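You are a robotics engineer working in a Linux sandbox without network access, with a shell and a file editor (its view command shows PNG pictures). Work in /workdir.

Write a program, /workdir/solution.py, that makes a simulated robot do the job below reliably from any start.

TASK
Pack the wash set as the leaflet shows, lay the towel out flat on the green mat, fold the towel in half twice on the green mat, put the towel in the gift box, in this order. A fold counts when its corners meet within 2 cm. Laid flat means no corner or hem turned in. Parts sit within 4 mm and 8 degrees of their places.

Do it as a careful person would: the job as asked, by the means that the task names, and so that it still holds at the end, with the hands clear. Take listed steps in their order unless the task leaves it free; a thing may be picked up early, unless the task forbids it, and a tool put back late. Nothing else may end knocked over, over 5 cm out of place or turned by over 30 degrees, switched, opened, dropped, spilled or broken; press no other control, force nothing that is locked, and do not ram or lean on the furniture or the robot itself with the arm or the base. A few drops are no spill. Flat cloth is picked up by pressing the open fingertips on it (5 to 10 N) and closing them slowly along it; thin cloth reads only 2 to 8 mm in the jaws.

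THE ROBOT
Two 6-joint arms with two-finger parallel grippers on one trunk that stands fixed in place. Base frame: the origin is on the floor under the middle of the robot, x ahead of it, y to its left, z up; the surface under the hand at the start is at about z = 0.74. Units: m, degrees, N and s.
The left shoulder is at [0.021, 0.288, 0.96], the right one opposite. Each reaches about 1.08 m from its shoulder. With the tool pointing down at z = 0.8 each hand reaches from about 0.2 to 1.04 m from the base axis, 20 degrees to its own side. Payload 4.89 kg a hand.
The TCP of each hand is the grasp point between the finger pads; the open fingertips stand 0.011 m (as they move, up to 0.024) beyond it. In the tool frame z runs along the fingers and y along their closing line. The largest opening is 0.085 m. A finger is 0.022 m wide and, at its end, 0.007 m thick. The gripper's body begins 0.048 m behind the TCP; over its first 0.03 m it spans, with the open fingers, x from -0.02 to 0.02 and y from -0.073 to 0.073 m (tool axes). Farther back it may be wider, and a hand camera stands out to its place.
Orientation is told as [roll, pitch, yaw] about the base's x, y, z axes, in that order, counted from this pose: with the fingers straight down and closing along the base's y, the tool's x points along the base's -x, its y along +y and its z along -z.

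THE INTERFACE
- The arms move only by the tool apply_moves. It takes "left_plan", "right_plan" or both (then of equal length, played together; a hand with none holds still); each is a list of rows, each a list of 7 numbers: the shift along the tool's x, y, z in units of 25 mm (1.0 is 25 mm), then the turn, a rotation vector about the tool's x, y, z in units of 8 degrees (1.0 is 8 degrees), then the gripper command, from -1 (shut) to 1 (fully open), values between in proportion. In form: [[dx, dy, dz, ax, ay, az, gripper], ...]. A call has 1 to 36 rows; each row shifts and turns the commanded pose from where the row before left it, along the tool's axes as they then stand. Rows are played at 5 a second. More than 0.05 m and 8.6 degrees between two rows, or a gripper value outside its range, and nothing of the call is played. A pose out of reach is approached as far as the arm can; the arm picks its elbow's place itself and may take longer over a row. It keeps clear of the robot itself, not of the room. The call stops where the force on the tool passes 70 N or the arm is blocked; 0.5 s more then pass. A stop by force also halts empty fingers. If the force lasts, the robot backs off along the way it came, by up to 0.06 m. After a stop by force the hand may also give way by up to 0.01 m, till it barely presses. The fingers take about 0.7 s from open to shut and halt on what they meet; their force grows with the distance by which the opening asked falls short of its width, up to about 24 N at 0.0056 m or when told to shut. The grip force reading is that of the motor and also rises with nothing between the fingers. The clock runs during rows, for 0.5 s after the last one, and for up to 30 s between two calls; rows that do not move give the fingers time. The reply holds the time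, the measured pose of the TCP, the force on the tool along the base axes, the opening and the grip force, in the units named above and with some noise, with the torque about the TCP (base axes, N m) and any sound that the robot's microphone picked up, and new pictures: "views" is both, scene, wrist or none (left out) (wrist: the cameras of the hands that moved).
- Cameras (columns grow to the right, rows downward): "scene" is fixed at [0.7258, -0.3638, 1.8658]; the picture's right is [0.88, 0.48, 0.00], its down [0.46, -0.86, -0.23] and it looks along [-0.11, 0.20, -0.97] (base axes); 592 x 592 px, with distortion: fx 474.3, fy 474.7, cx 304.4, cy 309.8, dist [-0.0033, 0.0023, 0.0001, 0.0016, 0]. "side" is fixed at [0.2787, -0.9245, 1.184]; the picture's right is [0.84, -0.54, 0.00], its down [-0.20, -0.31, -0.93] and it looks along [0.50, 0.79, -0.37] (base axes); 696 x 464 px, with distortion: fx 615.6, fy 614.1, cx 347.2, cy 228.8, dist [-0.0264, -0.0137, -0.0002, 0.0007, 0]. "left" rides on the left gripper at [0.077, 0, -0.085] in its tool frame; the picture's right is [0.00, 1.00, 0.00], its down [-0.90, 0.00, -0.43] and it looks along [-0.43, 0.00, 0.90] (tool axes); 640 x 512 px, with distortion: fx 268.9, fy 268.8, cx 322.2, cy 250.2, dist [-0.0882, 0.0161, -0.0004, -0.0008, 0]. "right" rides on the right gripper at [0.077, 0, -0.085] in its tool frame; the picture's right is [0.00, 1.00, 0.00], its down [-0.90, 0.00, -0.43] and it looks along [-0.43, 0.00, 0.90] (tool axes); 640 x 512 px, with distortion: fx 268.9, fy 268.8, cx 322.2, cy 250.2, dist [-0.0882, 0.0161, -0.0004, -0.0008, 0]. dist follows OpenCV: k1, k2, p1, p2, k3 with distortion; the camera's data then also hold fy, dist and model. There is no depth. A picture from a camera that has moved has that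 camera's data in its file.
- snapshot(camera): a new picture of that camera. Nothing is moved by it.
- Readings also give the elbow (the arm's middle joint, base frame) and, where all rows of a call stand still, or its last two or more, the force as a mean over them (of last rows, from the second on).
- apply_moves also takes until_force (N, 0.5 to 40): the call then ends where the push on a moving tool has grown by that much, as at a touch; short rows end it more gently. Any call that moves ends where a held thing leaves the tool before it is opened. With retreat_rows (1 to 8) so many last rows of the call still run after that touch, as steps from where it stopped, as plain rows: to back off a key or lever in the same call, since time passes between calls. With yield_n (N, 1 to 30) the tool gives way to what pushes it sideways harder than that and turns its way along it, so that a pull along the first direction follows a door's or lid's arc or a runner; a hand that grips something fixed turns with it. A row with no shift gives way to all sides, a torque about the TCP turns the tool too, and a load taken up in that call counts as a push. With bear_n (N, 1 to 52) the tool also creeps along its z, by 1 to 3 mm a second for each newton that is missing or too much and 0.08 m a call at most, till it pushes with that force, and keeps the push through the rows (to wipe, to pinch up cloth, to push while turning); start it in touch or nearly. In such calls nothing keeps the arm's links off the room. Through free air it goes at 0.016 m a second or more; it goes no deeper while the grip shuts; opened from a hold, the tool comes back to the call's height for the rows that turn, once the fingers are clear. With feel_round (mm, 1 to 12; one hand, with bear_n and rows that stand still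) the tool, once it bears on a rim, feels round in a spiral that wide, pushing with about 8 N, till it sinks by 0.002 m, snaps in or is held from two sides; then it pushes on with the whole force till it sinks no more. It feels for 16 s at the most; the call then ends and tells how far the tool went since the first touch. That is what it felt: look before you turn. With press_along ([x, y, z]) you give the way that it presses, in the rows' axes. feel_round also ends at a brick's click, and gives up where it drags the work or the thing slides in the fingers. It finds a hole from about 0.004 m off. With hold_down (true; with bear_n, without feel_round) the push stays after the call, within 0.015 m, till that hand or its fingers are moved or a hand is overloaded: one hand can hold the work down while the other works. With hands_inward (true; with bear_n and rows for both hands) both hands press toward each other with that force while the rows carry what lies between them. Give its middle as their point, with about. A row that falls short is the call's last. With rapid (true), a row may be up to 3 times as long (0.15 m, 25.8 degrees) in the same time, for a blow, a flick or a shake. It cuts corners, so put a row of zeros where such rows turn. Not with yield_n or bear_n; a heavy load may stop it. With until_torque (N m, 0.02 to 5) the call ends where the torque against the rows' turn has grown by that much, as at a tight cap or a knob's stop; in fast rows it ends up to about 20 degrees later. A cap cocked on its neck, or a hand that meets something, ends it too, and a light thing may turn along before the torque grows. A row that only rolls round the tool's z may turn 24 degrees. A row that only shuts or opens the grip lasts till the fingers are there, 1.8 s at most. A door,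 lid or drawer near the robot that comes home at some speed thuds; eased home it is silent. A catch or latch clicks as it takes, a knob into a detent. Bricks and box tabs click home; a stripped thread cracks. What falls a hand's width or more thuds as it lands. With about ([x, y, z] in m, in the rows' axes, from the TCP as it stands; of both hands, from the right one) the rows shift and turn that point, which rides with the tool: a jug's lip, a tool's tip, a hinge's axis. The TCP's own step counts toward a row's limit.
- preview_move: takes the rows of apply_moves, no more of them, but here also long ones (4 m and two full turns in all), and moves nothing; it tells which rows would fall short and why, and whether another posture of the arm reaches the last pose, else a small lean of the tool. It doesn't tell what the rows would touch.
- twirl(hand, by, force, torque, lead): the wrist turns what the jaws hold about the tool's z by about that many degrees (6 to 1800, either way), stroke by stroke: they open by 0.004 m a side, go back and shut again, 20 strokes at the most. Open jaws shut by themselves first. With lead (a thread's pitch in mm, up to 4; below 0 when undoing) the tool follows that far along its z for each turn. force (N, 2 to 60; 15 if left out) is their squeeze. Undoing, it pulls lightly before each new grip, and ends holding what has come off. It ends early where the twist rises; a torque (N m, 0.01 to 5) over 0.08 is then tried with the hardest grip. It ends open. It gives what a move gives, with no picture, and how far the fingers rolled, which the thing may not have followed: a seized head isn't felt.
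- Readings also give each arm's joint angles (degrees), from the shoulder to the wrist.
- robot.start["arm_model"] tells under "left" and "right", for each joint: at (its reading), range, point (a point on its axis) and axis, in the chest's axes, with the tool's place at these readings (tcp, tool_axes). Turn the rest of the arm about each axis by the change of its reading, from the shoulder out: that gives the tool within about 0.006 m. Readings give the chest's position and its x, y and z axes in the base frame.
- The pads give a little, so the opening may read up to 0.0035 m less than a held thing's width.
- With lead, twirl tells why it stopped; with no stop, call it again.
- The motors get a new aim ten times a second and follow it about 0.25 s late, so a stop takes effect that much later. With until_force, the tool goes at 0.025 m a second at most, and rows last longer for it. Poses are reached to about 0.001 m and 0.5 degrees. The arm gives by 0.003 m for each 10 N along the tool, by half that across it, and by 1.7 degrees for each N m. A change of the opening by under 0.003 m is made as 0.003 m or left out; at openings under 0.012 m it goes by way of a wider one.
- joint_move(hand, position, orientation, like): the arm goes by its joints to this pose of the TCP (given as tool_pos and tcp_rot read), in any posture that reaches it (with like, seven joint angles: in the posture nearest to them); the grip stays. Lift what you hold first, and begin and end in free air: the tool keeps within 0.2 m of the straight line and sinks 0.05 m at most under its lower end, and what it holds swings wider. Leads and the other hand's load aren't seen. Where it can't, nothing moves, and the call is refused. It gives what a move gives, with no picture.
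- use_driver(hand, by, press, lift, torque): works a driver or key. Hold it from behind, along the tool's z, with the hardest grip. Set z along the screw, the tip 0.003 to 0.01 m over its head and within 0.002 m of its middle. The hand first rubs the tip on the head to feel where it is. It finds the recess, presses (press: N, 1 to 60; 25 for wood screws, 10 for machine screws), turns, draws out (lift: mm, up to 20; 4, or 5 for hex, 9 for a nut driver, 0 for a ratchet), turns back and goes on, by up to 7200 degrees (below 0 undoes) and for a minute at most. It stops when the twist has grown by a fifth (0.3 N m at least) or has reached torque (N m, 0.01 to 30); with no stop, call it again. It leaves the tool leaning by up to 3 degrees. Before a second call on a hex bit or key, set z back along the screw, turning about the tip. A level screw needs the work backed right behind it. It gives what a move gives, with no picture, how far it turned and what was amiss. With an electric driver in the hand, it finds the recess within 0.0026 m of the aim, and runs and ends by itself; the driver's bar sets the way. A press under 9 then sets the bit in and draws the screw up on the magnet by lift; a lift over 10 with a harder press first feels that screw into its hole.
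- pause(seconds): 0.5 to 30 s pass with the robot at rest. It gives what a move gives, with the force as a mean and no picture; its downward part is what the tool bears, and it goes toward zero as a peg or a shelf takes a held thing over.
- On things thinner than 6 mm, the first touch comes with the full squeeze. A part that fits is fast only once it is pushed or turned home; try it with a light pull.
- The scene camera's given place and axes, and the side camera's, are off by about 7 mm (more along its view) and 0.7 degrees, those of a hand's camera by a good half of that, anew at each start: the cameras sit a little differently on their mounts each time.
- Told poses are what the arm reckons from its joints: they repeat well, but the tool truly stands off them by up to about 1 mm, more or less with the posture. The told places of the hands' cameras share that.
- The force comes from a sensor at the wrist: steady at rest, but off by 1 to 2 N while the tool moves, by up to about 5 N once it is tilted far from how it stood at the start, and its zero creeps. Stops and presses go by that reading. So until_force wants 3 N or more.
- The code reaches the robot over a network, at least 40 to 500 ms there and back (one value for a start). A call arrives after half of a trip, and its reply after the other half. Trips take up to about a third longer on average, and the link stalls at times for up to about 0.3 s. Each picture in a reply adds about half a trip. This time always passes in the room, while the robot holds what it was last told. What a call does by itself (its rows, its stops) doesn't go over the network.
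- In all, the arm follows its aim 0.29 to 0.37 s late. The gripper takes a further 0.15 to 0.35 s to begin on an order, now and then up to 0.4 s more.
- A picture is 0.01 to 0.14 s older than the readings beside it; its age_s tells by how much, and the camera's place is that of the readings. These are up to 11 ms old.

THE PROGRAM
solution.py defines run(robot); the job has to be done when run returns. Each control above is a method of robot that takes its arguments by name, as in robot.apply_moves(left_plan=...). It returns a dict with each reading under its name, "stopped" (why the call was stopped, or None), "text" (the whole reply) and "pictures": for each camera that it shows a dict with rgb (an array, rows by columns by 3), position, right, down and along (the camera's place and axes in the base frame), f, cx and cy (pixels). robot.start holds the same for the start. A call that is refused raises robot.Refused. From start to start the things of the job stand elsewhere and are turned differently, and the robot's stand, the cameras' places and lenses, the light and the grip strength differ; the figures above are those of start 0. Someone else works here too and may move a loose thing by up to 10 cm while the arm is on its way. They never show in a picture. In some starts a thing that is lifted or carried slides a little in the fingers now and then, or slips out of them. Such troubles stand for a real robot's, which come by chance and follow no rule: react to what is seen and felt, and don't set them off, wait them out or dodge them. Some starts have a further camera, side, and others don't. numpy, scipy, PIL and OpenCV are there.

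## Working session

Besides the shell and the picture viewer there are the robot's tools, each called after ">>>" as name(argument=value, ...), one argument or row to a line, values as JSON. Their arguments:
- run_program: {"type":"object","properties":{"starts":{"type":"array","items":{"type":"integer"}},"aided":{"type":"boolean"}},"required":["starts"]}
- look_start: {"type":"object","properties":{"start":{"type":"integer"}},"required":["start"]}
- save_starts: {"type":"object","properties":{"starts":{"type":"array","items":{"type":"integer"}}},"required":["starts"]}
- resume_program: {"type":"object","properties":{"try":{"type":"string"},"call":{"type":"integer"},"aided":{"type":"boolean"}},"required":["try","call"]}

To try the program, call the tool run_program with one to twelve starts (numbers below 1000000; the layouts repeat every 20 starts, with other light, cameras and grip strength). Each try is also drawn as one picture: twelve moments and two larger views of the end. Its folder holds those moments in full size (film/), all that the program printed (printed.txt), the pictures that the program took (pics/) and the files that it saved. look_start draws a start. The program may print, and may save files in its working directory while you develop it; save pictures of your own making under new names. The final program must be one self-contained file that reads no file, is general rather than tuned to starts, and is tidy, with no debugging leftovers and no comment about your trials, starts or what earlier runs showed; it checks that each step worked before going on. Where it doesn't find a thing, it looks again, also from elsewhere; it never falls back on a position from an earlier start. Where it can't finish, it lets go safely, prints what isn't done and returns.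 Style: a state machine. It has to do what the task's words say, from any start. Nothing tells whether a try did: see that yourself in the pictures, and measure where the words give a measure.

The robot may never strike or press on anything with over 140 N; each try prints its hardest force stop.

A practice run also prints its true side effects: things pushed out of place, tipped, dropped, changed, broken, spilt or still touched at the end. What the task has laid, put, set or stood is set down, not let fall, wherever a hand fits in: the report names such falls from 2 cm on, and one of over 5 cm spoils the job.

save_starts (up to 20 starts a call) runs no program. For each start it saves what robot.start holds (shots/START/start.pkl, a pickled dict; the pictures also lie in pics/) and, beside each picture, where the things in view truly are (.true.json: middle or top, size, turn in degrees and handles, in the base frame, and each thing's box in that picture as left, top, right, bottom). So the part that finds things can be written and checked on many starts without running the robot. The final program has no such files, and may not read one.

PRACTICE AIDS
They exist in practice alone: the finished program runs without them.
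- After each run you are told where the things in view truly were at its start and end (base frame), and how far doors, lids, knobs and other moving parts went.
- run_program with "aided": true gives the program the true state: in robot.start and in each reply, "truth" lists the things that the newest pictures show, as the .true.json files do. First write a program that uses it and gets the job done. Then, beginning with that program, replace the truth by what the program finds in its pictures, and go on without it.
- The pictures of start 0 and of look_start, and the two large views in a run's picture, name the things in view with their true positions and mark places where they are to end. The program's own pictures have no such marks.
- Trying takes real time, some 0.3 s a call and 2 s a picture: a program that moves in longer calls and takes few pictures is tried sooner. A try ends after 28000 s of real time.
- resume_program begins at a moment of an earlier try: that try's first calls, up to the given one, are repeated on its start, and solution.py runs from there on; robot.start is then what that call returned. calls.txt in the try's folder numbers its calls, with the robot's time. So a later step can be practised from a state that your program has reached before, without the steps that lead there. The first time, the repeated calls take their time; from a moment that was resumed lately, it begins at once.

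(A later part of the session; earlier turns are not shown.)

```bash
cd /workdir; ls; ls src dev; wc -l src/*.py dev/*.py; cat src/a_core.py
```

```text
__pycache__
dev
pics
runs
shots
solution.py
src
start0
v
dev:
base0.py
cam.py
dbg.py
e1.py
e2.py
e3.py
e4.py
e5.py
e6.py
lib.py
meas.py
mk.py
mont.py
p1.py
p2.py
seq.py
t1.py
t2.py
t3.py
t4.py
t5.py
t6.py
t7.py
t8.py
tr.py

src:
a_core.py
b_marks.py
c_items.py
d_see.py
f_pack.py
   287 src/a_core.py
   131 src/b_marks.py
   135 src/c_items.py
   169 src/d_see.py
   262 src/f_pack.py
   180 dev/base0.py
    24 dev/cam.py
    48 dev/dbg.py
    24 dev/e1.py
    13 dev/e2.py
    52 dev/e3.py
    85 dev/e4.py
    36 dev/e5.py
   134 dev/e6.py
    39 dev/lib.py
    54 dev/meas.py
     3 dev/mk.py
    14 dev/mont.py
    56 dev/p1.py
    21 dev/p2.py
    12 dev/seq.py
    18 dev/t1.py
    27 dev/t2.py
    26 dev/t3.py
    15 dev/t4.py
    40 dev/t5.py
    26 dev/t6.py
    17 dev/t7.py
    14 dev/t8.py
    15 dev/tr.py
  1977 total
"""Pack the wash set, lay the towel flat, fold it twice and put it in the gift box.

Lengths are in metres and angles in degrees, in the robot's base frame. A pose is a pair of a
position and a rotation matrix; a pose on the table is an array (x, y, yaw).
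"""
import math
from dataclasses import dataclass

import cv2
import numpy as np
from scipy.ndimage import gaussian_filter1d, map_coordinates
from scipy.optimize import least_squares, minimize
from scipy.spatial.transform import Rotation

TABLE = 0.74
UP = np.array([0.0, 0.0, 1.0])
HANDS = ('left', 'right')
SIDE = {'left': 1, 'right': -1}
OPEN = 0.085


class Failed(Exception):
    """A step of the job cannot be finished."""


# ---------------------------------------------------------------- geometry

def unit(v):
    return np.asarray(v, float) / np.linalg.norm(v)


def wrap(angle, period=360.0):
    return (angle + period / 2) % period - period / 2


def heading(v):
    return math.degrees(math.atan2(v[1], v[0]))


def direction(angle):
    return np.array([math.cos(math.radians(angle)), math.sin(math.radians(angle))])


def left_of(v):
    return np.array([-v[1], v[0]])


def at_height(xy, z):
    xy = np.asarray(xy, float)[..., :2]
    return np.concatenate([xy, np.broadcast_to(z, xy.shape[:-1])[..., None]], axis=-1)


def turn(axis, angle):
    return Rotation.from_rotvec(np.asarray(axis, float) * angle, degrees=True).as_matrix()


def rotation_vector(R):
    return Rotation.from_matrix(R).as_rotvec(degrees=True)


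def compose(outer, inner):
    return outer[0] + outer[1] @ inner[0], outer[1] @ inner[1]


def inverse(pose):
    return -pose[0] @ pose[1], pose[1].T


def to_base(place, points):
    """Base coordinates of points that are given relative to a pose on the table."""
    u = direction(place[2])
    return np.asarray(points) @ np.array([u, left_of(u)]) + place[:2]


def to_local(place, points):
    u = direction(place[2])
    return (np.asarray(points)[..., :2] - place[:2]) @ np.array([u, left_of(u)]).T


def orientation(rpy):
    return Rotation.from_euler('xyz', rpy, degrees=True).as_matrix() @ np.diag([-1.0, 1.0, -1.0])


def tool(yaw=0.0, tilt=0.0):
    """Fingers down; a positive tilt points them away from the camera's side."""
    return orientation([0.0, -tilt, yaw])


def tip_reach(width):
    """How far the fingertips stand beyond the TCP at this opening."""
    return math.sqrt(0.0575 ** 2 - (width / 2 - 0.0057) ** 2) - 0.033


def tcp_for(tip, R, width):
    return np.asarray(tip, float) - R[:, 2] * tip_reach(width)


def finger_points(width):
    """Points on the outside of both fingers and their linkage, from the tips, in tool axes."""
    w = width / 2
    profile = ((0.0, 0.011, w + 0.007), (0.014, 0.011, w + 0.008), (0.028, 0.011, w + 0.01),
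               (0.037, 0.014, w + 0.017), (0.046, 0.02, w + 0.031), (0.06, 0.02, max(w + 0.031, 0.045)),
               (0.085, 0.02, max(w + 0.031, 0.064)))
    return np.array([(x, side * y, -back) for back, half, outer in profile for side in (-1, 1)
                     for x in (-half, 0, half) for y in (outer, (outer + w) / 2, w + 1e-4)])


def finger_hulls(pose, width):
    points = finger_points(width)
    back = -points[:, 2]
    clouds = [points[(points[:, 1] * side > 0) & (back > near) & (back < far)]
              for side in (-1, 1) for near, far in ((-1, 0.03), (0.02, 0.04), (0.03, 0.07), (0.05, 1))]
    return [pose[0] + (cloud + UP * tip_reach(width)) @ pose[1].T for cloud in clouds + [points[back > 0.07]]]


def within_reach(hand, tcp, R, limit=0.803):
    """Whether upper arm and forearm span the way to this pose without being fully stretched."""
    side = SIDE[hand]
    wrist = np.asarray(tcp) - 0.242 * R[:, 2] - [0.06, 0.42 * side, 0.96]
    azimuth = heading(wrist) + side * math.degrees(math.asin(min(1.0, 0.134 / np.hypot(*wrist[:2]))))
    across = at_height(left_of(direction(azimuth)), 0.0)
    return np.linalg.norm(wrist - 0.1 * unit(np.cross(R[:, 2], across)) + side * 0.134 * across) < limit


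# ---------------------------------------------------------------- cameras

class View:
    """A picture with its camera; `mount` corrects the told place (shift, turn; camera axes)."""

    def __init__(self, picture, mount=np.zeros(6)):
        self.picture = picture
        self.rgb = picture['rgb']
        self.hidden = np.zeros(self.rgb.shape[:2], np.uint8)
        told = np.array([picture['right'], picture['down'], picture['along']], float).T
        self.position = np.array(picture['position']) + told @ mount[:3]
        self.axes = told @ Rotation.from_rotvec(mount[3:]).as_matrix()
        self.focal = np.array([picture['f'], picture.get('fy', picture['f'])])
        self.centre = np.array([picture['cx'], picture['cy']])
        self.dist = np.array(picture.get('dist', [0.0] * 5), float)

    def remounted(self, mount):
        view = View(self.picture, mount)
        view.hidden = self.hidden
        return view

    def silhouette(self, clouds, grow):
        """Where in the picture the convex hulls of these clouds of points are."""
        mask = np.zeros_like(self.hidden)
        for cloud in clouds:
            pixels = np.clip(self.project(cloud), -2000, 2000)
            cv2.fillConvexPoly(mask, cv2.convexHull(np.round(pixels).astype(np.int32)), 1)
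        return cv2.dilate(mask, np.ones((2 * grow + 1,) * 2, np.uint8))

    def hide(self, clouds, grow):
        self.hidden = self.hidden | self.silhouette(clouds, grow)

    def distort(self, xy):
        k1, k2, p1, p2, k3 = self.dist
        x, y = xy[..., 0], xy[..., 1]
        r2 = np.minimum(x * x + y * y, 4.0)
        gain = 1 + r2 * (k1 + r2 * (k2 + r2 * k3))
        return np.stack([x * gain + 2 * p1 * x * y + p2 * (r2 + 2 * x * x),
                         y * gain + 2 * p2 * x * y + p1 * (r2 + 2 * y * y)], axis=-1)

    def project(self, points):
        local = (points - self.position) @ self.axes
        return self.distort(local[..., :2] / np.maximum(local[..., 2:], 1e-4)) * self.focal + self.centre

    def on_plane(self, pixels, z):
        """Where the rays through these pixels meet the level plane at height z."""
        seen = (np.asarray(pixels, float) - self.centre) / self.focal
        xy = seen
        for _ in range(10):
            xy = xy + seen - self.distort(xy)
        rays = at_height(xy, 1.0) @ self.axes.T
        return self.position[:2] + rays[..., :2] * (z - self.position[2]) / rays[..., 2:]

    def shows(self, pixels):
        """Which of these pixels lie in the picture with nothing known in front of them."""
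        inside = ((pixels > 2) & (pixels < np.array(self.rgb.shape[1::-1]) - 3)).all(axis=-1)
        return inside & (self.sample(self.hidden, pixels) == 0)

    def sample(self, image, pixels):
        """The image's values at an array of pixels, zero outside the picture."""
        grid = pixels.astype(np.float32).reshape(-1, pixels.shape[-2], 2)
        values = cv2.remap(image, grid, None, cv2.INTER_LINEAR)
        return values.reshape(pixels.shape[:-1] + image.shape[2:])

    def plan(self, image, grid, z):
        """The image as seen from straight above, on a grid of (x, y) at height z."""
        return self.sample(image, self.project(at_height(grid, z)))


def grid_round(centre, half, cell):
    xs, ys = (c + np.arange(-round(h / cell), round(h / cell) + 1) * cell for c, h in zip(centre, half))
    return np.stack(np.meshgrid(xs, ys, indexing='ij'), axis=-1)


# ---------------------------------------------------------------- arms

def step(left=None, right=None, speed=0.2, rows=1):
    """One leg of a move. Each hand takes (position, rotation, opening); None keeps a value."""
    return {'left': left, 'right': right, 'speed': speed, 'rows': rows}


def grip_command(width):
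    return float(np.clip(2 * width / OPEN - 1, -1, 1))


def steadied(asked, measured):
    """The best guess of the commanded pose; an arm that has arrived stands a little off it."""
    shift, spin = measured[0] - asked[0], rotation_vector(asked[1].T @ measured[1])
    if np.linalg.norm(shift) > 0.0018 or np.linalg.norm(spin) > 0.8:
        return measured
    return asked[0] + 0.3 * shift, asked[1] @ turn(spin, 0.3)


class Arms:
    """Moves the hands through poses in the base frame and keeps the newest readings."""

    def __init__(self, robot):
        self.robot = robot
        self.reading = robot.start
        self.aim = {hand: self.pose(hand) for hand in HANDS}
        self.opening = {hand: OPEN for hand in HANDS}
        self.mount = {camera: np.zeros(6) for camera in (*HANDS, 'scene')}

    def pose(self, hand):
        return np.array(self.reading[hand + '_tool_pos']), orientation(self.reading[hand + '_tcp_rot'])

    def gap(self, hand):
        return self.reading[hand + '_finger_gap']

    def look(self, camera):
        view = View(self.robot.snapshot(camera=camera)['pictures'][camera], self.mount[camera])
        if camera in HANDS:
            view.hide(finger_hulls(self.pose(camera), self.gap(camera)), 3)
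        return view

    def play(self, plans, **options):
        """Plays rows; True if they ran to their end."""
        for first in range(0, len(next(iter(plans.values()))), 36):
            rows = {hand + '_plan': np.array(plan[first:first + 36]).tolist() for hand, plan in plans.items()}
            self.reading = self.robot.apply_moves(**rows, **options)
            if self.reading['stopped']:
                break
        self.aim.update({hand: self.pose(hand) for hand in plans})
        return not self.reading['stopped']

    def move(self, *steps, **options):
        hands = [hand for hand in HANDS if any(leg[hand] for leg in steps)]
        now = {hand: (*self.aim[hand], self.opening[hand]) for hand in hands}
        plans = {hand: [] for hand in hands}
        for leg in steps:
            goal = {hand: [old if new is None else new for old, new in zip(now[hand], leg[hand] or now[hand])]
                    for hand in hands}
            shift = {hand: np.asarray(goal[hand][0], float) - now[hand][0] for hand in hands}
            spin = {hand: rotation_vector(now[hand][1].T @ goal[hand][1]) for hand in hands}
            count = math.ceil(max([leg['rows']] + [np.linalg.norm(v) * 5 / leg['speed'] for v in shift.values()]
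                                  + [np.linalg.norm(v) / 8.4 for v in spin.values()]))
            for hand in hands:
                widths = np.linspace(now[hand][2], goal[hand][2], count + 1)[1:]
                for i, width in enumerate(widths):
                    R = now[hand][1] @ turn(spin[hand], i / count)
                    plans[hand].append([*(R.T @ shift[hand] / count / 0.025), *(spin[hand] / count / 8),
                                        grip_command(width)])
            now = goal
        finished = self.play(plans, **options)
        for hand in hands:
            p, R, self.opening[hand] = now[hand]
            self.aim[hand] = steadied((np.asarray(p, float), R), self.pose(hand))
        return finished

    def go(self, hand, *targets, speed=0.2, **options):
        return self.move(*[step(**{hand: target}, speed=speed) for target in targets], **options)

    def shift(self, hand, *shifts, **options):
        return self.go(hand, *[(p, None, None) for p in self.aim[hand][0] + np.cumsum(shifts, axis=0)], **options)

    def rise(self, hand, z, speed=0.15):
        if self.aim[hand][0][2] < z:
            self.go(hand, (at_height(self.aim[hand][0], z), None, None), speed=speed)

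    def grip(self, hand, width):
        return self.move(step(**{hand: (None, None, width)}), step(**{hand: (None, None, width)}, rows=2))
```

```bash
cd /workdir; cat src/b_marks.py src/c_items.py
```

```text
# ---------------------------------------------------------------- box, mat and camera mounts

BOX_HALF = np.array([0.11, 0.17])
BOX_FLOOR = TABLE + 0.004
BOX_RIM = TABLE + 0.04
INSERT_TOP = TABLE + 0.026
MAT_HALF = np.array([0.185, 0.19])
MAT_TOP = TABLE + 0.002

# The leaflet's plan from above: each pocket's middle in the box, and its radius or half sides.
POCKETS = {
    'mug': ((0.068, -0.078), (0.0262,)),
    'shampoo': ((0.068, -0.142), (0.01655,)),
    'toothpaste': ((-0.008, -0.061), (0.01305,)),
    'toothbrush': ((-0.008, -0.102), (0.0086, 0.0106)),
    'shower gel': ((-0.008, -0.144), (0.01655,)),
    'soap': ((-0.074, -0.076), (0.0123, 0.0263)),
    'floss': ((-0.074, -0.139), (0.0093, 0.0193)),
}


def rim(centre, half, count):
    """Points on a circle or a rectangle, with their outward normals."""
    if len(half) == 1:
        normals = np.array([direction(360 * i / count) for i in range(count)])
        return centre + normals * half[0], normals
    normals = np.repeat([[1.0, 0.0], [0.0, 1.0], [-1.0, 0.0], [0.0, -1.0]], count // 4, axis=0)
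    along = np.tile(np.linspace(-0.75, 0.75, count // 4), 4)[:, None]
    return centre + (normals + along * normals[:, ::-1]) * half, normals


def within(points, centre, half):
    if len(half) == 1:
        return np.linalg.norm(points - centre, axis=-1) < half[0]
    return (abs(points - centre) < half).all(axis=-1)


def redness(rgb):
    rgb = rgb.astype(np.float32)
    return rgb[..., 0] - rgb[..., 1]


def lightness(rgb):
    return rgb.astype(np.float32).mean(axis=-1)


def box_colours(points):
    picture = np.empty(points.shape[:-1] + (3,), np.float32)
    picture[:] = (140, 105, 65)
    picture[within(points, (0, 0), BOX_HALF)] = (25, 75, 80)
    picture[within(points, (0, -0.1045), (0.106, 0.0615))] = (170, 160, 140)
    for pocket in POCKETS.values():
        picture[within(points, *pocket)] = (40, 60, 60)
    return picture


def mat_colours(points):
    return np.where(within(points, (0, 0), MAT_HALF)[..., None], (45, 100, 70), (140, 105, 65)).astype(np.float32)


@dataclass
class Mark:
    """A flat thing of known outline; `contrast` rises along the outline's normals."""
    height: float
    half: np.ndarray
    colours: callable
    contrast: callable
    points: np.ndarray
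    normals: np.ndarray


def insert_mark(names):
    points, normals = zip(*[rim(*POCKETS[name], 28) for name in names])
    return Mark(INSERT_TOP, BOX_HALF, box_colours, lightness, np.vstack(points), np.vstack(normals))


MAT = Mark(MAT_TOP, MAT_HALF, mat_colours, redness, *rim((0, 0), MAT_HALF, 120))


def search_mark(view, mark, centre=(0.8, -0.05), half=(0.45, 0.8), cell=0.003):
    """The rough pose of a mark in one picture, and how well it matches there (up to 1)."""
    grid = grid_round(centre, half, cell)
    above = view.plan(view.rgb, grid, mark.height).astype(np.float32)
    patch = grid_round((0, 0), mark.half + 0.015, cell)
    best = (None, -1.0)
    for yaw in range(-24, 25, 2):
        match = cv2.matchTemplate(above, mark.colours(to_local(np.array([0, 0, yaw]), patch)), cv2.TM_CCOEFF_NORMED)
        _, score, _, (col, row) = cv2.minMaxLoc(match)
        if score > best[1]:
            best = (np.array([*(grid[row, col] - patch[0, 0]), yaw]), score)
    return best


def find_edges(view, mark, place, reach):
    """Pixels at which the mark's outline is seen, and which of its points they belong to."""
    offsets = np.linspace(-reach, reach, 41)
    lines = to_base(place, mark.points[:, None] + mark.normals[:, None] * offsets[:, None])
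    pixels = view.project(at_height(lines, mark.height))
    profile = map_coordinates(mark.contrast(view.rgb), [pixels[..., 1], pixels[..., 0]], order=3)
    slope = gaussian_filter1d(profile, 0.0006 / (offsets[1] - offsets[0]), axis=1, order=1, mode='nearest')
    peak = slope.argmax(axis=1)
    good = view.shows(pixels).all(axis=1) & (peak > 1) & (peak < 39) & (profile[:, -1] > profile[:, 0] + 12)
    return pixels[good, peak[good]], good


def fit_mark(views, mark, place, reaches, calibrate=False):
    """Fits the mark's pose, and if asked the camera's mount, to the outline in these views.

    Returns pose, mount and the share of the outline in sight that agrees with them.
    """
    def seen(x):
        return [view.remounted(x[3:] / 1000) for view in views] if calibrate else views

    def pose(x):
        return place + x[:3] * (0.001, 0.001, 0.3)

    def misfit(x):
        gaps = [((to_local(pose(x), view.on_plane(pixels, mark.height)) - mark.points[good])
                 * mark.normals[good]).sum(axis=1) for view, (pixels, good) in zip(seen(x), edges)]
        return np.concatenate([1000 * np.concatenate(gaps), (0.02, 0.02, 0.02 if calibrate else 0.2) * x[:3], 0.1 * x[3:]])

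    x = np.zeros(9 if calibrate else 3)
    for reach in reaches:
        edges = [find_edges(view, mark, pose(x), reach) for view in seen(x)]
        x = least_squares(misfit, x, loss='cauchy', f_scale=150 * reach).x
    agreeing = (abs(misfit(x)[:-len(x)]) < 300 * reaches[-1]).sum()
    outline = at_height(to_base(pose(x), mark.points), mark.height)
    in_sight = sum(view.shows(view.project(outline)[None]).sum() for view in seen(x))
    return pose(x), x[3:] / 1000, agreeing / max(in_sight, 8)


# ---------------------------------------------------------------- the wash set

@dataclass
class Item:
    """A part of the wash set, standing on its foot with its long side along x."""
    pieces: tuple     # convex pieces, each a stack of rings (height, half length, half thickness)
    squareness: int   # exponent of the rings' superellipse: 2 is round
    bands: tuple      # (from height, to height, colour) on its sides
    lid: str          # colour seen from above
    grips: tuple      # (jaws' angle to the long side or None for any, width, fingertips' height)

    @property
    def height(self):
        return self.pieces[-1][-1][0]

    @property
    def rings(self):
        return np.array([ring for piece in self.pieces for ring in piece])

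    @property
    def is_round(self):
        return self.grips[0][0] is None

    def ring(self, z, half_x, half_y, count=40):
        u = np.array([direction(360 * i / count) for i in range(count)])
        u /= (abs(u) ** self.squareness).sum(axis=1, keepdims=True) ** (1 / self.squareness)
        return at_height(u * (half_x, half_y), z)


def bottle(colour):
    body = ((0, 0.015, 0.015), (0.002, 0.016, 0.016), (0.069, 0.016, 0.016), (0.075, 0.013, 0.013))
    cap = ((0.078, 0.0108, 0.0108), (0.092, 0.0108, 0.0108))
    bands = ((0.006, 0.018, colour), (0.026, 0.056, 'white'), (0.067, 0.075, colour), (0.08, 0.09, 'white'))
    return Item((body, cap), 2, bands, 'white', ((None, 0.032, 0.046), (None, 0.0216, 0.079)))


ITEMS = {
    'shampoo': bottle('green'),
    'mug': Item((((0, 0.0238, 0.0238), (0.003, 0.025, 0.025), (0.09, 0.029, 0.029)),), 2,
                ((0.01, 0.088, 'pink'),), 'pink', ((None, 0.058, 0.066),)),
    'shower gel': bottle('orange'),
    'toothpaste': Item((((0, 0.0122, 0.0122), (0.025, 0.0125, 0.0125), (0.06, 0.0145, 0.0086),
                         (0.106, 0.018, 0.0008)),), 2, ((0.004, 0.05, 'blue'), (0.062, 0.1, 'white')), None,
                       ((90, 0.009, 0.082), (0, 0.036, 0.082))),
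    'toothbrush': Item((((0, 0.0097, 0.008), (0.113, 0.0097, 0.008), (0.115, 0.009, 0.0073)),), 6,
                       ((0.004, 0.08, 'teal'), (0.09, 0.113, 'white')), 'white',
                       ((90, 0.016, 0.085), (0, 0.02, 0.085))),
    'floss': Item((((0, 0.0183, 0.0084), (0.058, 0.0183, 0.0084)),), 100, ((0.02, 0.056, 'purple'),), 'purple',
                  ((0, 0.037, 0.036), (90, 0.017, 0.04))),
    'soap': Item((((0, 0.0253, 0.0115), (0.066, 0.0253, 0.0115)),), 100, ((0.018, 0.064, 'yellow'),), 'yellow',
                 ((0, 0.051, 0.044), (90, 0.023, 0.046))),
}
LEAFLET_STEPS = (('shampoo', 'mug'), ('shower gel', 'toothpaste', 'toothbrush'), ('floss', 'soap'))
JAW_PLAY = 0.011
CAMERA_POINTS = np.array([(x, y, -0.098) for x in (-0.04, 0.04, 0.07, 0.1) for y in (-0.03, 0, 0.03)])


def upright(place, foot=TABLE):
    return at_height(place, foot), turn(UP, place[2])


def place_of(pose):
    return np.array([*pose[0][:2], heading(pose[1][:, 0])])


def body_of(item, pose):
    return [pose[0] + np.vstack([item.ring(*ring) for ring in piece]) @ pose[1].T for piece in item.pieces]


def seat(box, name):
    """The item's pose in its pocket; long sides run along the box."""
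    return upright([*to_base(box, POCKETS[name][0]), box[2] - 90], BOX_FLOOR)


def clearance(points, others):
    """The least room that these points have, on their way straight down, from standing items."""
    room = 0.02
    for name, pose in others.items():
        item = ITEMS[name]
        rings = item.rings
        heights = points[:, 2] - pose[0][2]
        half = np.stack([np.interp(heights, rings[:, 0], np.maximum.accumulate(rings[::-1, k])[::-1])
                         for k in (1, 2)], axis=1)
        radius = half.min(axis=1) * (item.squareness == 2)
        outside = abs(to_local(place_of(pose), points)) - half + radius[:, None]
        beside = np.linalg.norm(np.maximum(outside, 0), axis=1) + np.minimum(outside.max(axis=1), 0) - radius
        room = min(room, np.maximum(beside, heights - item.height).min())
    return room


@dataclass
class Grasp:
    """How an item is taken and put: the hand's tilt and its yaw at both ends."""
    width: float
    height: float
    tilt: float
    pick_yaw: float = 0.0
    put_yaw: float = 0.0

    def hand_pose(self, foot, yaw):
        R = tool(yaw, self.tilt)
        pads = foot + UP * (self.height + 0.01)
        return tcp_for(pads + 0.01 * R[:, 2], R, self.width), R

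    def cost(self, foot, yaw, others, lift):
        p, R = self.hand_pose(foot, yaw)
        if abs(yaw) > 140 or not within_reach('right', p + lift * UP, R):
            return math.inf
        points = np.vstack([finger_points(self.width + JAW_PLAY), CAMERA_POINTS]) + UP * tip_reach(self.width)
        room = clearance(p + points @ R.T, others)
        return 1000 * max(0.005 - room, 0) + 100 * max(0.012 - room, 0) + abs(yaw) / 200


def plan_grasp(name, pose, goal, standing, packed):
    """The grip that leaves most room to the neighbours, both on the table and in the box."""
    yaw_now, yaw_goal = place_of(pose)[2], place_of(goal)[2]
    best = (math.inf, None)
    for rank, (angle, width, height) in enumerate(ITEMS[name].grips):
        if angle is None:
            pairs = [(range(-120, 121, 10), range(-90, 91, 10))]
        else:
            flips = (0,) if name == 'toothbrush' else (0, 180)
            pairs = [([yaw], [wrap(yaw + wrap(yaw_goal - yaw_now, 180) + flip) for flip in flips])
                     for yaw in (wrap(yaw_now + angle + 90), wrap(yaw_now + angle - 90))]
        for tilt in range(0, 31, 5):
            grasp = Grasp(width, height, tilt)
            for pick_yaws, put_yaws in pairs:
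                pick = min((grasp.cost(pose[0], yaw, standing, 0.13), yaw) for yaw in pick_yaws)
                put = min((grasp.cost(goal[0], yaw, packed, 0.065), yaw) for yaw in put_yaws)
                cost = pick[0] + put[0] + rank + tilt / 5
                if cost < best[0]:
                    best = (cost, Grasp(width, height, tilt, pick[1], put[1]))
    return best[1]
```

```bash
cd /workdir; cat src/d_see.py src/f_pack.py
```

```text
# ---------------------------------------------------------------- seeing the wash set

def outline_of(item, pose, view):
    """Points (in the item's axes) on its silhouette and top rim, with their normals in the picture."""
    p, R = pose
    covered = np.zeros_like(view.hidden)
    top = item.ring(*item.rings[-1])
    eye = (view.position - p) @ R
    facing = (np.cross(np.roll(top, -1, axis=0) - top, UP) * (eye - top)).sum(axis=1) > 0
    points, normals = [], []
    for piece in item.pieces[::-1]:
        cloud = np.vstack([item.ring(*ring) for ring in piece])
        hull = cloud[cv2.convexHull(view.project(p + cloud @ R.T).astype(np.float32), returnPoints=False)[:, 0]]
        edges = list(zip(hull, np.roll(hull, -1, axis=0)))
        if not points and item.lid in ('white', 'yellow', 'purple') and eye[2] > item.height:
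            edges += list(zip(top[facing], np.roll(top, -1, axis=0)[facing]))
        a, b = np.array(edges).transpose(1, 0, 2)
        span = view.project(p + b @ R.T) - view.project(p + a @ R.T)
        length = np.linalg.norm(span, axis=1) + 1e-9
        ends = np.cumsum(length)
        run = np.arange(0.5, ends[-1], max(1.0, ends[-1] / 130))
        k = np.searchsorted(ends, run)
        along = b[k] + (a[k] - b[k]) * ((ends[k] - run) / length[k])[:, None]
        pixels = view.project(p + along @ R.T)[None]
        free = (view.shows(pixels) & (view.sample(covered, pixels) == 0))[0]
        points.append(along[free])
        normals.append((span[k] / length[k, None])[free][:, ::-1] * (1, -1))
        covered |= view.silhouette([p + cloud @ R.T], 1)
    return np.vstack(points), np.vstack(normals)


def climb(score, spread, rounds=9, count=300):
    """Maximises a function of many candidates at once by the cross-entropy method."""
    rng = np.random.default_rng(0)
    mean, cov = np.zeros(len(spread)), np.diag(np.square(spread))
    for _ in range(rounds):
        tried = rng.multivariate_normal(mean, cov, count, check_valid='ignore')
        best = tried[np.argsort(-score(tried))[:count // 10]]
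        mean, cov = best.mean(axis=0), 1.8 * np.cov(best.T)
    return mean


def fit_item(item, sightings, spread, pivot=0.0, stiffness=0.002):
    """Fits the item's outline to the pictures' edges.

    Each sighting is a view and the item's supposed pose in it. `spread` tells how far the item may
    be shifted (mm) and turned (degrees, about a point `pivot` up its axis) in its own axes.
    Returns the pose relative to the supposed one, and the mean strength of the edges found.
    """
    spread = np.array(spread, float)
    images = [cv2.GaussianBlur(view.rgb.astype(np.float32), (0, 0), 0.7) for view, _ in sightings]

    def poses(x):
        R = Rotation.from_rotvec(x[:, 3:], degrees=True).as_matrix()
        return x[:, :3] / 1000 + pivot * (UP - R[:, :, 2]), R

    def strength(x, gap):
        shift, spin = poses(x)
        found = []
        for (view, (p, R)), image, (points, normals) in zip(sightings, images, outlines):
            if len(points):
                pixels = view.project(p + (shift[:, None] + points @ spin.transpose(0, 2, 1)) @ R.T)
                outer, inner = (view.sample(image, pixels + normals * side) for side in (gap, -gap))
                contrast = np.linalg.norm(outer - inner, axis=-1) / (np.linalg.norm(outer + inner, axis=-1) + 60)
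                found.append(contrast / (contrast + 0.1))
        return np.hstack(found).mean(axis=1) if found else np.zeros(len(x))

    x = np.zeros(6)
    for share, gap in ((1.0, 2.0), (0.3, 1.0)):
        (shift,), (spin,) = poses(x[None])
        outlines = [outline_of(item, compose(pose, (shift, spin)), view) for view, pose in sightings]
        x = x + climb(lambda dx: strength(x + dx, gap)
                      - stiffness * np.square((x + dx) / (spread + 1e-6)).sum(axis=1), spread * share)
    (shift,), (spin,) = poses(x[None])
    return (shift, spin), strength(x[None], 1.0)[0]


# Middle and spread of each colour as log(red/green), log(blue/green), counted from the insert's.
COLOURS = {
    'pink': ((0.44, 0.14), (0.1, 0.11)), 'green': ((-0.6, -0.55), (0.3, 0.22)),
    'orange': ((0.6, -0.9), (0.17, 0.35)), 'blue': ((-0.2, 0.6), (0.22, 0.25)),
    'purple': ((0.12, 0.56), (0.08, 0.16)), 'teal': ((-0.8, 0.04), (0.25, 0.07)),
    'yellow': ((0.05, -0.48), (0.05, 0.09)), 'white': ((-0.03, 0.05), (0.07, 0.11)),
}


def chroma(rgb):
    level = np.log(np.asarray(rgb, np.float32) + 5)
    return level[..., ::2] - level[..., 1:2]


def likeness(view, colour, white):
    middle, spread = COLOURS[colour]
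    off = (chroma(cv2.GaussianBlur(view.rgb, (0, 0), 0.8)) - white - middle) / spread
    return np.exp(-0.5 * np.square(off).sum(axis=-1) ** 2 / 4).astype(np.float32)


def skin(item):
    """Points on the item's surface, their normals, and which of them are white."""
    rings = item.rings
    rows = []
    for low, high, colour in item.bands:
        for z in np.linspace(low, high, max(2, round((high - low) / 0.012))):
            half = [np.interp(z, rings[:, 0], rings[:, k]) for k in (1, 2)]
            for point in item.ring(z, *half, count=12):
                slope = np.sign(point[:2]) * abs(point[:2] / half) ** (min(item.squareness, 6) - 1) / half
                rows.append((point * (0.92, 0.92, 1), at_height(unit(slope), 0.0), colour == 'white'))
    if item.lid:
        rows += [(point, UP, item.lid == 'white') for point in item.ring(*rings[-1] * (1, 0.7, 0.7), count=6)]
    return [np.array(column) for column in zip(*rows)]


class Finder:
    """Looks for an item by its colours in a set of views."""

    def __init__(self, item, views, white):
        self.item, self.views = item, views
        self.skin = skin(item)
        self.maps = [np.dstack([likeness(view, colour, white) for colour in (item.bands[0][2], 'white')])
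                     for view in views]

    def match(self, feet, R):
        """How well the item, turned by R, would fit the colours with its foot at each place."""
        points, normals, is_white = self.skin
        normals = normals @ R.T
        points = feet[:, None] + points @ R.T
        sums = np.zeros((2, 3, len(feet)))
        for view, maps in zip(self.views, self.maps):
            rays = view.position - points
            facing = (rays * normals).sum(axis=-1) / np.linalg.norm(rays, axis=-1)
            on, beside = view.project(points), view.project(points + 0.006 * normals)
            front, flank = np.maximum(facing, 0) * view.shows(on), (abs(facing) < 0.3) * view.shows(beside)
            own = view.sample(maps, on)
            for k, (weight, value) in enumerate(((front * ~is_white, own[..., 0]), (front * is_white, own[..., 1]),
                                                 (flank * ~is_white, view.sample(maps, beside)[..., 0]))):
                sums[:, k] += (weight * value).sum(axis=1), weight.sum(axis=1)
        tinted, white, spill = sums[0] / (sums[1] + 0.3)
        return (tinted - 0.7 * spill) * (0.4 + 0.6 * white if is_white.any() else 1.0)

    def refine(self, pose, reach):
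        """Fits a pose that rests on the table to the edges; returns it with its merit (up to 1)."""
        level = np.round(abs(pose[1][2]))
        swing = 0 if self.item.is_round and level[2] else 2 * reach
        change, edges = fit_item(self.item, [(view, pose) for view in self.views],
                                 [*(reach * (1 - level)), *(swing * level)], self.item.height / 2)
        pose = compose(pose, change)
        return pose, edges * max(self.match(pose[0][None], pose[1])[0], 0) ** 0.5

    def search(self, spots, attitudes):
        """The best pose with the item's middle over one of the spots; attitudes are (R, middle's height)."""
        guesses = []
        for R, height in attitudes:
            feet = at_height(spots, TABLE + height) - R[:, 2] * self.item.height / 2
            scores = self.match(feet, R)
            guesses.append((scores.max(), feet[scores.argmax()], R))
        guesses.sort(key=lambda guess: -guess[0])
        best = max((self.refine(guess[1:], 5.0) for guess in guesses[:3]), key=lambda found: found[1])
        return self.refine(best[0], 2.0)

    def standing(self, spots):
        high = max(band[1] for band in self.item.bands if band[2] != 'white')
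        seen = np.mean([view.plan(maps[..., 0], spots, TABLE + high - 0.005)
                        for view, maps in zip(self.views, self.maps)], axis=0)
        likely = cv2.blur(seen, (9, 9)) - cv2.blur(seen, (31, 31))
        spots = spots.reshape(-1, 2)[np.argsort(-likely.ravel())[:2000]]
        yaws = (0,) if self.item.is_round else range(0, 180, 15)
        return self.search(spots, [(turn(UP, yaw), self.item.height / 2) for yaw in yaws])


# ---------------------------------------------------------------- the job: packing

PARKED = {hand: (np.array([0.42, 0.55 * SIDE[hand], 1.08]), tool(), OPEN) for hand in HANDS}
CRUISE = 0.9              # height of the empty hand over the standing items
CARRY = TABLE + 0.128     # height of a carried item's foot
FOUND = 0.14              # least merit of an item that counts as seen
HOPS = [np.zeros(2)] + [radius * direction(360 * (i * stride) / count)
                        for radius, count, stride in ((0.0012, 6, 1), (0.0023, 11, 4), (0.0034, 16, 7))
                        for i in range(count)]


class Worker:
    """What all states share. A state is a method that acts and returns the next state."""

    def __init__(self, robot):
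        self.arms = Arms(robot)
        self.tries = {}

    def attempt(self, what, limit):
        """Counts a try at something and gives up when there have been too many."""
        self.tries[what] = self.tries.get(what, 0) + 1
        if self.tries[what] > limit:
            raise Failed(f'could not {what}')
        return self.tries[what] - 1


class Packer(Worker):
    """Puts the wash set into its pockets with the right hand."""

    def __init__(self, robot):
        super().__init__(robot)
        self.box = self.white = None
        self.standing, self.packed = {}, []
        self.name = self.grasp = self.held = None

    def seats(self):
        return {name: seat(self.box, name) for name in self.packed}

    def find_box(self):
        arms = self.arms
        count = self.attempt('find the gift box', 5)
        if count == 0:
            views = [View(arms.robot.start['pictures'][camera]) for camera in ('scene', 'right')]
        else:
            lookout = ([0.5 + 0.1 * (count % 2), -0.15 * count, 1.08], tool(), OPEN)
            arms.move(step(left=PARKED['left'], right=lookout))
            views = [arms.look('right'), arms.look('scene')]
        self.box, score = max((search_mark(view, insert_mark(POCKETS)) for view in views), key=lambda r: r[1])
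        return self.calibrate if score > 0.58 else self.find_box

    def calibrate(self):
        """Looks at the pockets from several sides, to learn both their place and the camera's."""
        arms, mark = self.arms, insert_mark(POCKETS)
        arms.move(step(left=PARKED['left'], right=(at_height(to_base(self.box, (-0.1, -0.1)), 0.99), tool(), OPEN)))
        views = [arms.look('right')]
        rough, score = search_mark(views[0], mark, self.box[:2], (0.28, 0.34), 0.002)
        if score < 0.5:
            return self.find_box
        for yaw in (70, 0, -70):
            arms.go('right', (at_height(to_base(rough, (-0.035, -0.104)), CRUISE), tool(yaw), OPEN))
            views.append(arms.look('right'))
        self.box, mount, share = fit_mark(views, mark, rough, (0.009, 0.006, 0.004, 0.002, 0.002), calibrate=True)
        if share < 0.7:
            arms.rise('right', 1.0)
            return self.find_box
        arms.mount['right'] = mount
        bare = to_base(self.box, grid_round((0.025, -0.11), (0.006, 0.04), 0.002))
        self.white = chroma(np.median(views[2].remounted(mount).plan(views[2].rgb, bare, INSERT_TOP), axis=(0, 1)))
        return self.survey

    def survey(self):
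        """Finds the items that are still to be packed."""
        arms = self.arms
        count = self.attempt('find the wash set', 14)
        arms.rise('right', CRUISE)
        views = []
        for y in (-0.22, -0.04, 0.14):
            spot = to_base(self.box, (-0.21 + 0.05 * (count % 3), y + 0.04 * (count % 2)))
            arms.go('right', (at_height(spot, 0.985), tool(), OPEN), speed=0.24)
            views.append(arms.look('right'))
        self.track_box(views[1])
        spots = to_base(self.box, grid_round((-0.06, -0.03), (0.21, 0.39), 0.003))
        self.standing = {}
        for name in ITEMS:
            if name not in self.packed:
                pose, merit = Finder(ITEMS[name], views, self.white).standing(spots)
                if merit > FOUND:
                    self.standing[name] = pose
        return self.choose_item

    def track_box(self, view, held=()):
        """Updates the box's pose from the empty pockets; False if they are not to be seen."""
        view = view.remounted(self.arms.mount['right'])
        view.hide([*held, *(cloud for name, pose in self.seats().items() for cloud in body_of(ITEMS[name], pose))], 2)
        mark = insert_mark([name for name in POCKETS if name not in self.packed])
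        box, _, share = fit_mark([view], mark, self.box, (0.005, 0.003, 0.002, 0.0015))
        if share < 0.6:
            rough, _ = search_mark(view, mark, self.box[:2], (0.26, 0.32), 0.002)
            box, _, share = fit_mark([view], mark, rough, (0.008, 0.005, 0.003, 0.002, 0.0015))
        if share >= 0.6:
            self.box = box
        return share >= 0.6

    def choose_item(self):
        due = [[name for name in names if name not in self.packed] for names in LEAFLET_STEPS]
        if not any(due):
            return self.after_packing
        seen = [name for name in next(filter(None, due)) if name in self.standing]
        if not seen:
            return self.survey
        self.name = seen[0]
        return self.approach

    def plan(self):
        others = {name: pose for name, pose in self.standing.items() if name != self.name}
        self.grasp = plan_grasp(self.name, self.standing[self.name], seat(self.box, self.name), others, self.seats())
        if self.grasp is None:
            raise Failed(f'the {self.name} is out of reach')
        return self.grasp.hand_pose(self.standing[self.name][0], self.grasp.pick_yaw)

    def approach(self):
        """Hovers over the item and makes sure that it and its neighbours are still there."""
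        arms, item = self.arms, ITEMS[self.name]
        count = self.attempt(f'take the {self.name}', 6)
        p, R = self.plan()
        arms.rise('right', CRUISE)
        arms.go('right', (at_height(p, CRUISE), R, self.grasp.width + JAW_PLAY), speed=0.24)
        view = arms.look('right')
        before = self.standing[self.name]
        pose, merit = Finder(item, [view], self.white).refine(before, 2.0)
        if merit < FOUND or np.linalg.norm(pose[0] - before[0]) > 0.005:
            return self.survey
        self.standing[self.name] = pose
        for name, other in self.standing.items():
            near = 0 < np.linalg.norm(other[0] - pose[0]) < 0.12
            in_sight = view.shows(view.project(np.vstack(body_of(ITEMS[name], other)))[None]).mean() > 0.8
            if count == 0 and near and in_sight and Finder(ITEMS[name], [view], self.white).refine(other, 1.0)[1] < 0.06:
                return self.survey
        return self.take

    def take(self):
        arms, pose = self.arms, self.standing[self.name]
        p, R = self.plan()
        width = self.grasp.width
        arms.go('right', (at_height(p, CRUISE), R, width + JAW_PLAY))
        if arms.go('right', (p, R, None), speed=0.025, until_force=6):
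            arms.grip('right', max(width - 0.009, 0.0))
            if abs(arms.gap('right') - width) < 0.004:
                foot, axes = compose(inverse(arms.pose('right')), pose)
                twist = heading(R[:, 0]) - heading(pose[1][:, 0])
                axes = axes @ turn(UP, twist if ITEMS[self.name].is_round else 0)
                self.held = (foot * (1, 0, 1), axes)
                return self.carry
            arms.grip('right', width + JAW_PLAY)
        return self.survey

    def holding(self):
        return self.arms.gap('right') > self.grasp.width - 0.0055

    def hand_for(self, foot, R):
        return foot - R @ self.held[0], R, None

    def sighting(self):
        view = self.arms.look('right')
        return view, self.arms.pose('right')

    def fit_held(self, sightings):
        """Corrects the item's pose in the hand; it may have slid between the fingers."""
        item = ITEMS[self.name]
        across = abs(self.held[1][1]) > 0.7
        views = [(view, compose(hand, self.held)) for view, hand in sightings]
        fits = []
        for slide, lean, sink in ((1.5, 1.0, 0.15), (4.0, 4.0, 7.0)):
            spread = [*np.where(across[:2], 0.7, slide), sink, *np.where(across[:2], lean, 0.6), 1.0 - item.is_round]
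            fits.append(fit_item(item, views, spread, self.grasp.height + 0.01))
        change, _ = fits[fits[1][1] > fits[0][1] + 0.045]
        self.held = compose(self.held, change)

    def carry(self):
        """Brings the item over its pocket and measures both there, in the same pictures."""
        arms, item = self.arms, ITEMS[self.name]
        R = tool(self.grasp.put_yaw, self.grasp.tilt)
        start = compose(arms.aim['right'], self.held)[0]
        goal = seat(self.box, self.name)[0]
        short = to_base(self.box, (min(POCKETS[self.name][0][0] - 0.06, -0.03), POCKETS[self.name][0][1]))
        lifted = arms.shift('right', UP * (CARRY - start[2]), speed=0.12)
        if not (lifted and arms.go('right', self.hand_for(at_height(short, CARRY), R)) and self.holding()):
            return self.lost
        first = self.sighting()
        self.track_box(first[0], body_of(item, compose(first[1], self.held)))
        moved = seat(self.box, self.name)[0] - goal
        if np.linalg.norm(moved) > 0.008:
            self.attempt('reach the gift box', 4)
            return self.carry
        if not arms.go('right', self.hand_for(at_height(goal, INSERT_TOP + 0.04), R), speed=0.12):
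            return self.lost
        second = self.sighting()
        self.fit_held([first, second])
        self.track_box(second[0], body_of(item, compose(second[1], self.held)))
        return self.insert

    def insert(self):
        """Lowers the item till it touches; where it lands on the pocket's rim, hops a little aside."""
        arms, item = self.arms, ITEMS[self.name]
        goal, axes = seat(self.box, self.name)
        R = tool(self.grasp.put_yaw, self.grasp.tilt)
        now = R @ self.held[1]
        lean = np.cross(now[:, 2], UP)
        if np.linalg.norm(lean) > 0.03:
            R = turn(lean, math.degrees(1)) @ R
        if not item.is_round:
            R = turn(UP, wrap(heading(axes[:, 0]) - heading(now[:, 0]), 180) / 2) @ R
        arms.go('right', self.hand_for(at_height(goal, INSERT_TOP + 0.008), R), speed=0.06)
        last = HOPS[0]
        for hop in HOPS:
            if hop is not last:
                arms.shift('right', UP * 0.003, at_height(hop - last, 0.0), speed=0.02)
            last = hop
            arms.shift('right', -UP * 0.036, speed=0.02, until_force=4)
            if not self.holding():
                return self.lost
            if compose(arms.pose('right'), self.held)[0][2] < INSERT_TOP - 0.006:
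                return self.set_down
        return self.put_back

    def set_down(self):
        arms = self.arms
        if compose(arms.pose('right'), self.held)[0][2] > BOX_FLOOR + 0.002:
            arms.shift('right', -UP * 0.018, speed=0.015, until_force=12)
        arms.grip('right', self.grasp.width + 0.008)
        arms.rise('right', CRUISE - 0.012, speed=0.1)
        self.held = None
        del self.standing[self.name]
        return self.check_seat

    def check_seat(self):
        arms, item = self.arms, ITEMS[self.name]
        view = arms.look('right')
        _, merit = Finder(item, [view], self.white).refine(seat(self.box, self.name), 0.7)
        arms.go('right', (at_height(arms.aim['right'][0] - (0.04, 0, 0), CRUISE), None, None))
        if merit < FOUND:
            return self.survey
        self.packed.append(self.name)
        return self.choose_item

    def put_back(self):
        """Stands the item where it was taken, to try again with a fresh grip."""
        arms = self.arms
        foot = self.standing[self.name][0]
        R = tool(self.grasp.pick_yaw, self.grasp.tilt)
        here = compose(arms.aim['right'], self.held)[0]
        arms.go('right', self.hand_for(at_height(here - (0.04, 0, 0), CARRY), arms.aim['right'][1]),
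                self.hand_for(at_height(foot, CARRY), R), self.hand_for(foot + 0.02 * UP, R), speed=0.12)
        arms.shift('right', -UP * 0.03, speed=0.02, until_force=4)
        return self.lost

    def lost(self):
        self.arms.grip('right', self.grasp.width + JAW_PLAY)
        self.held = None
        return self.survey
```

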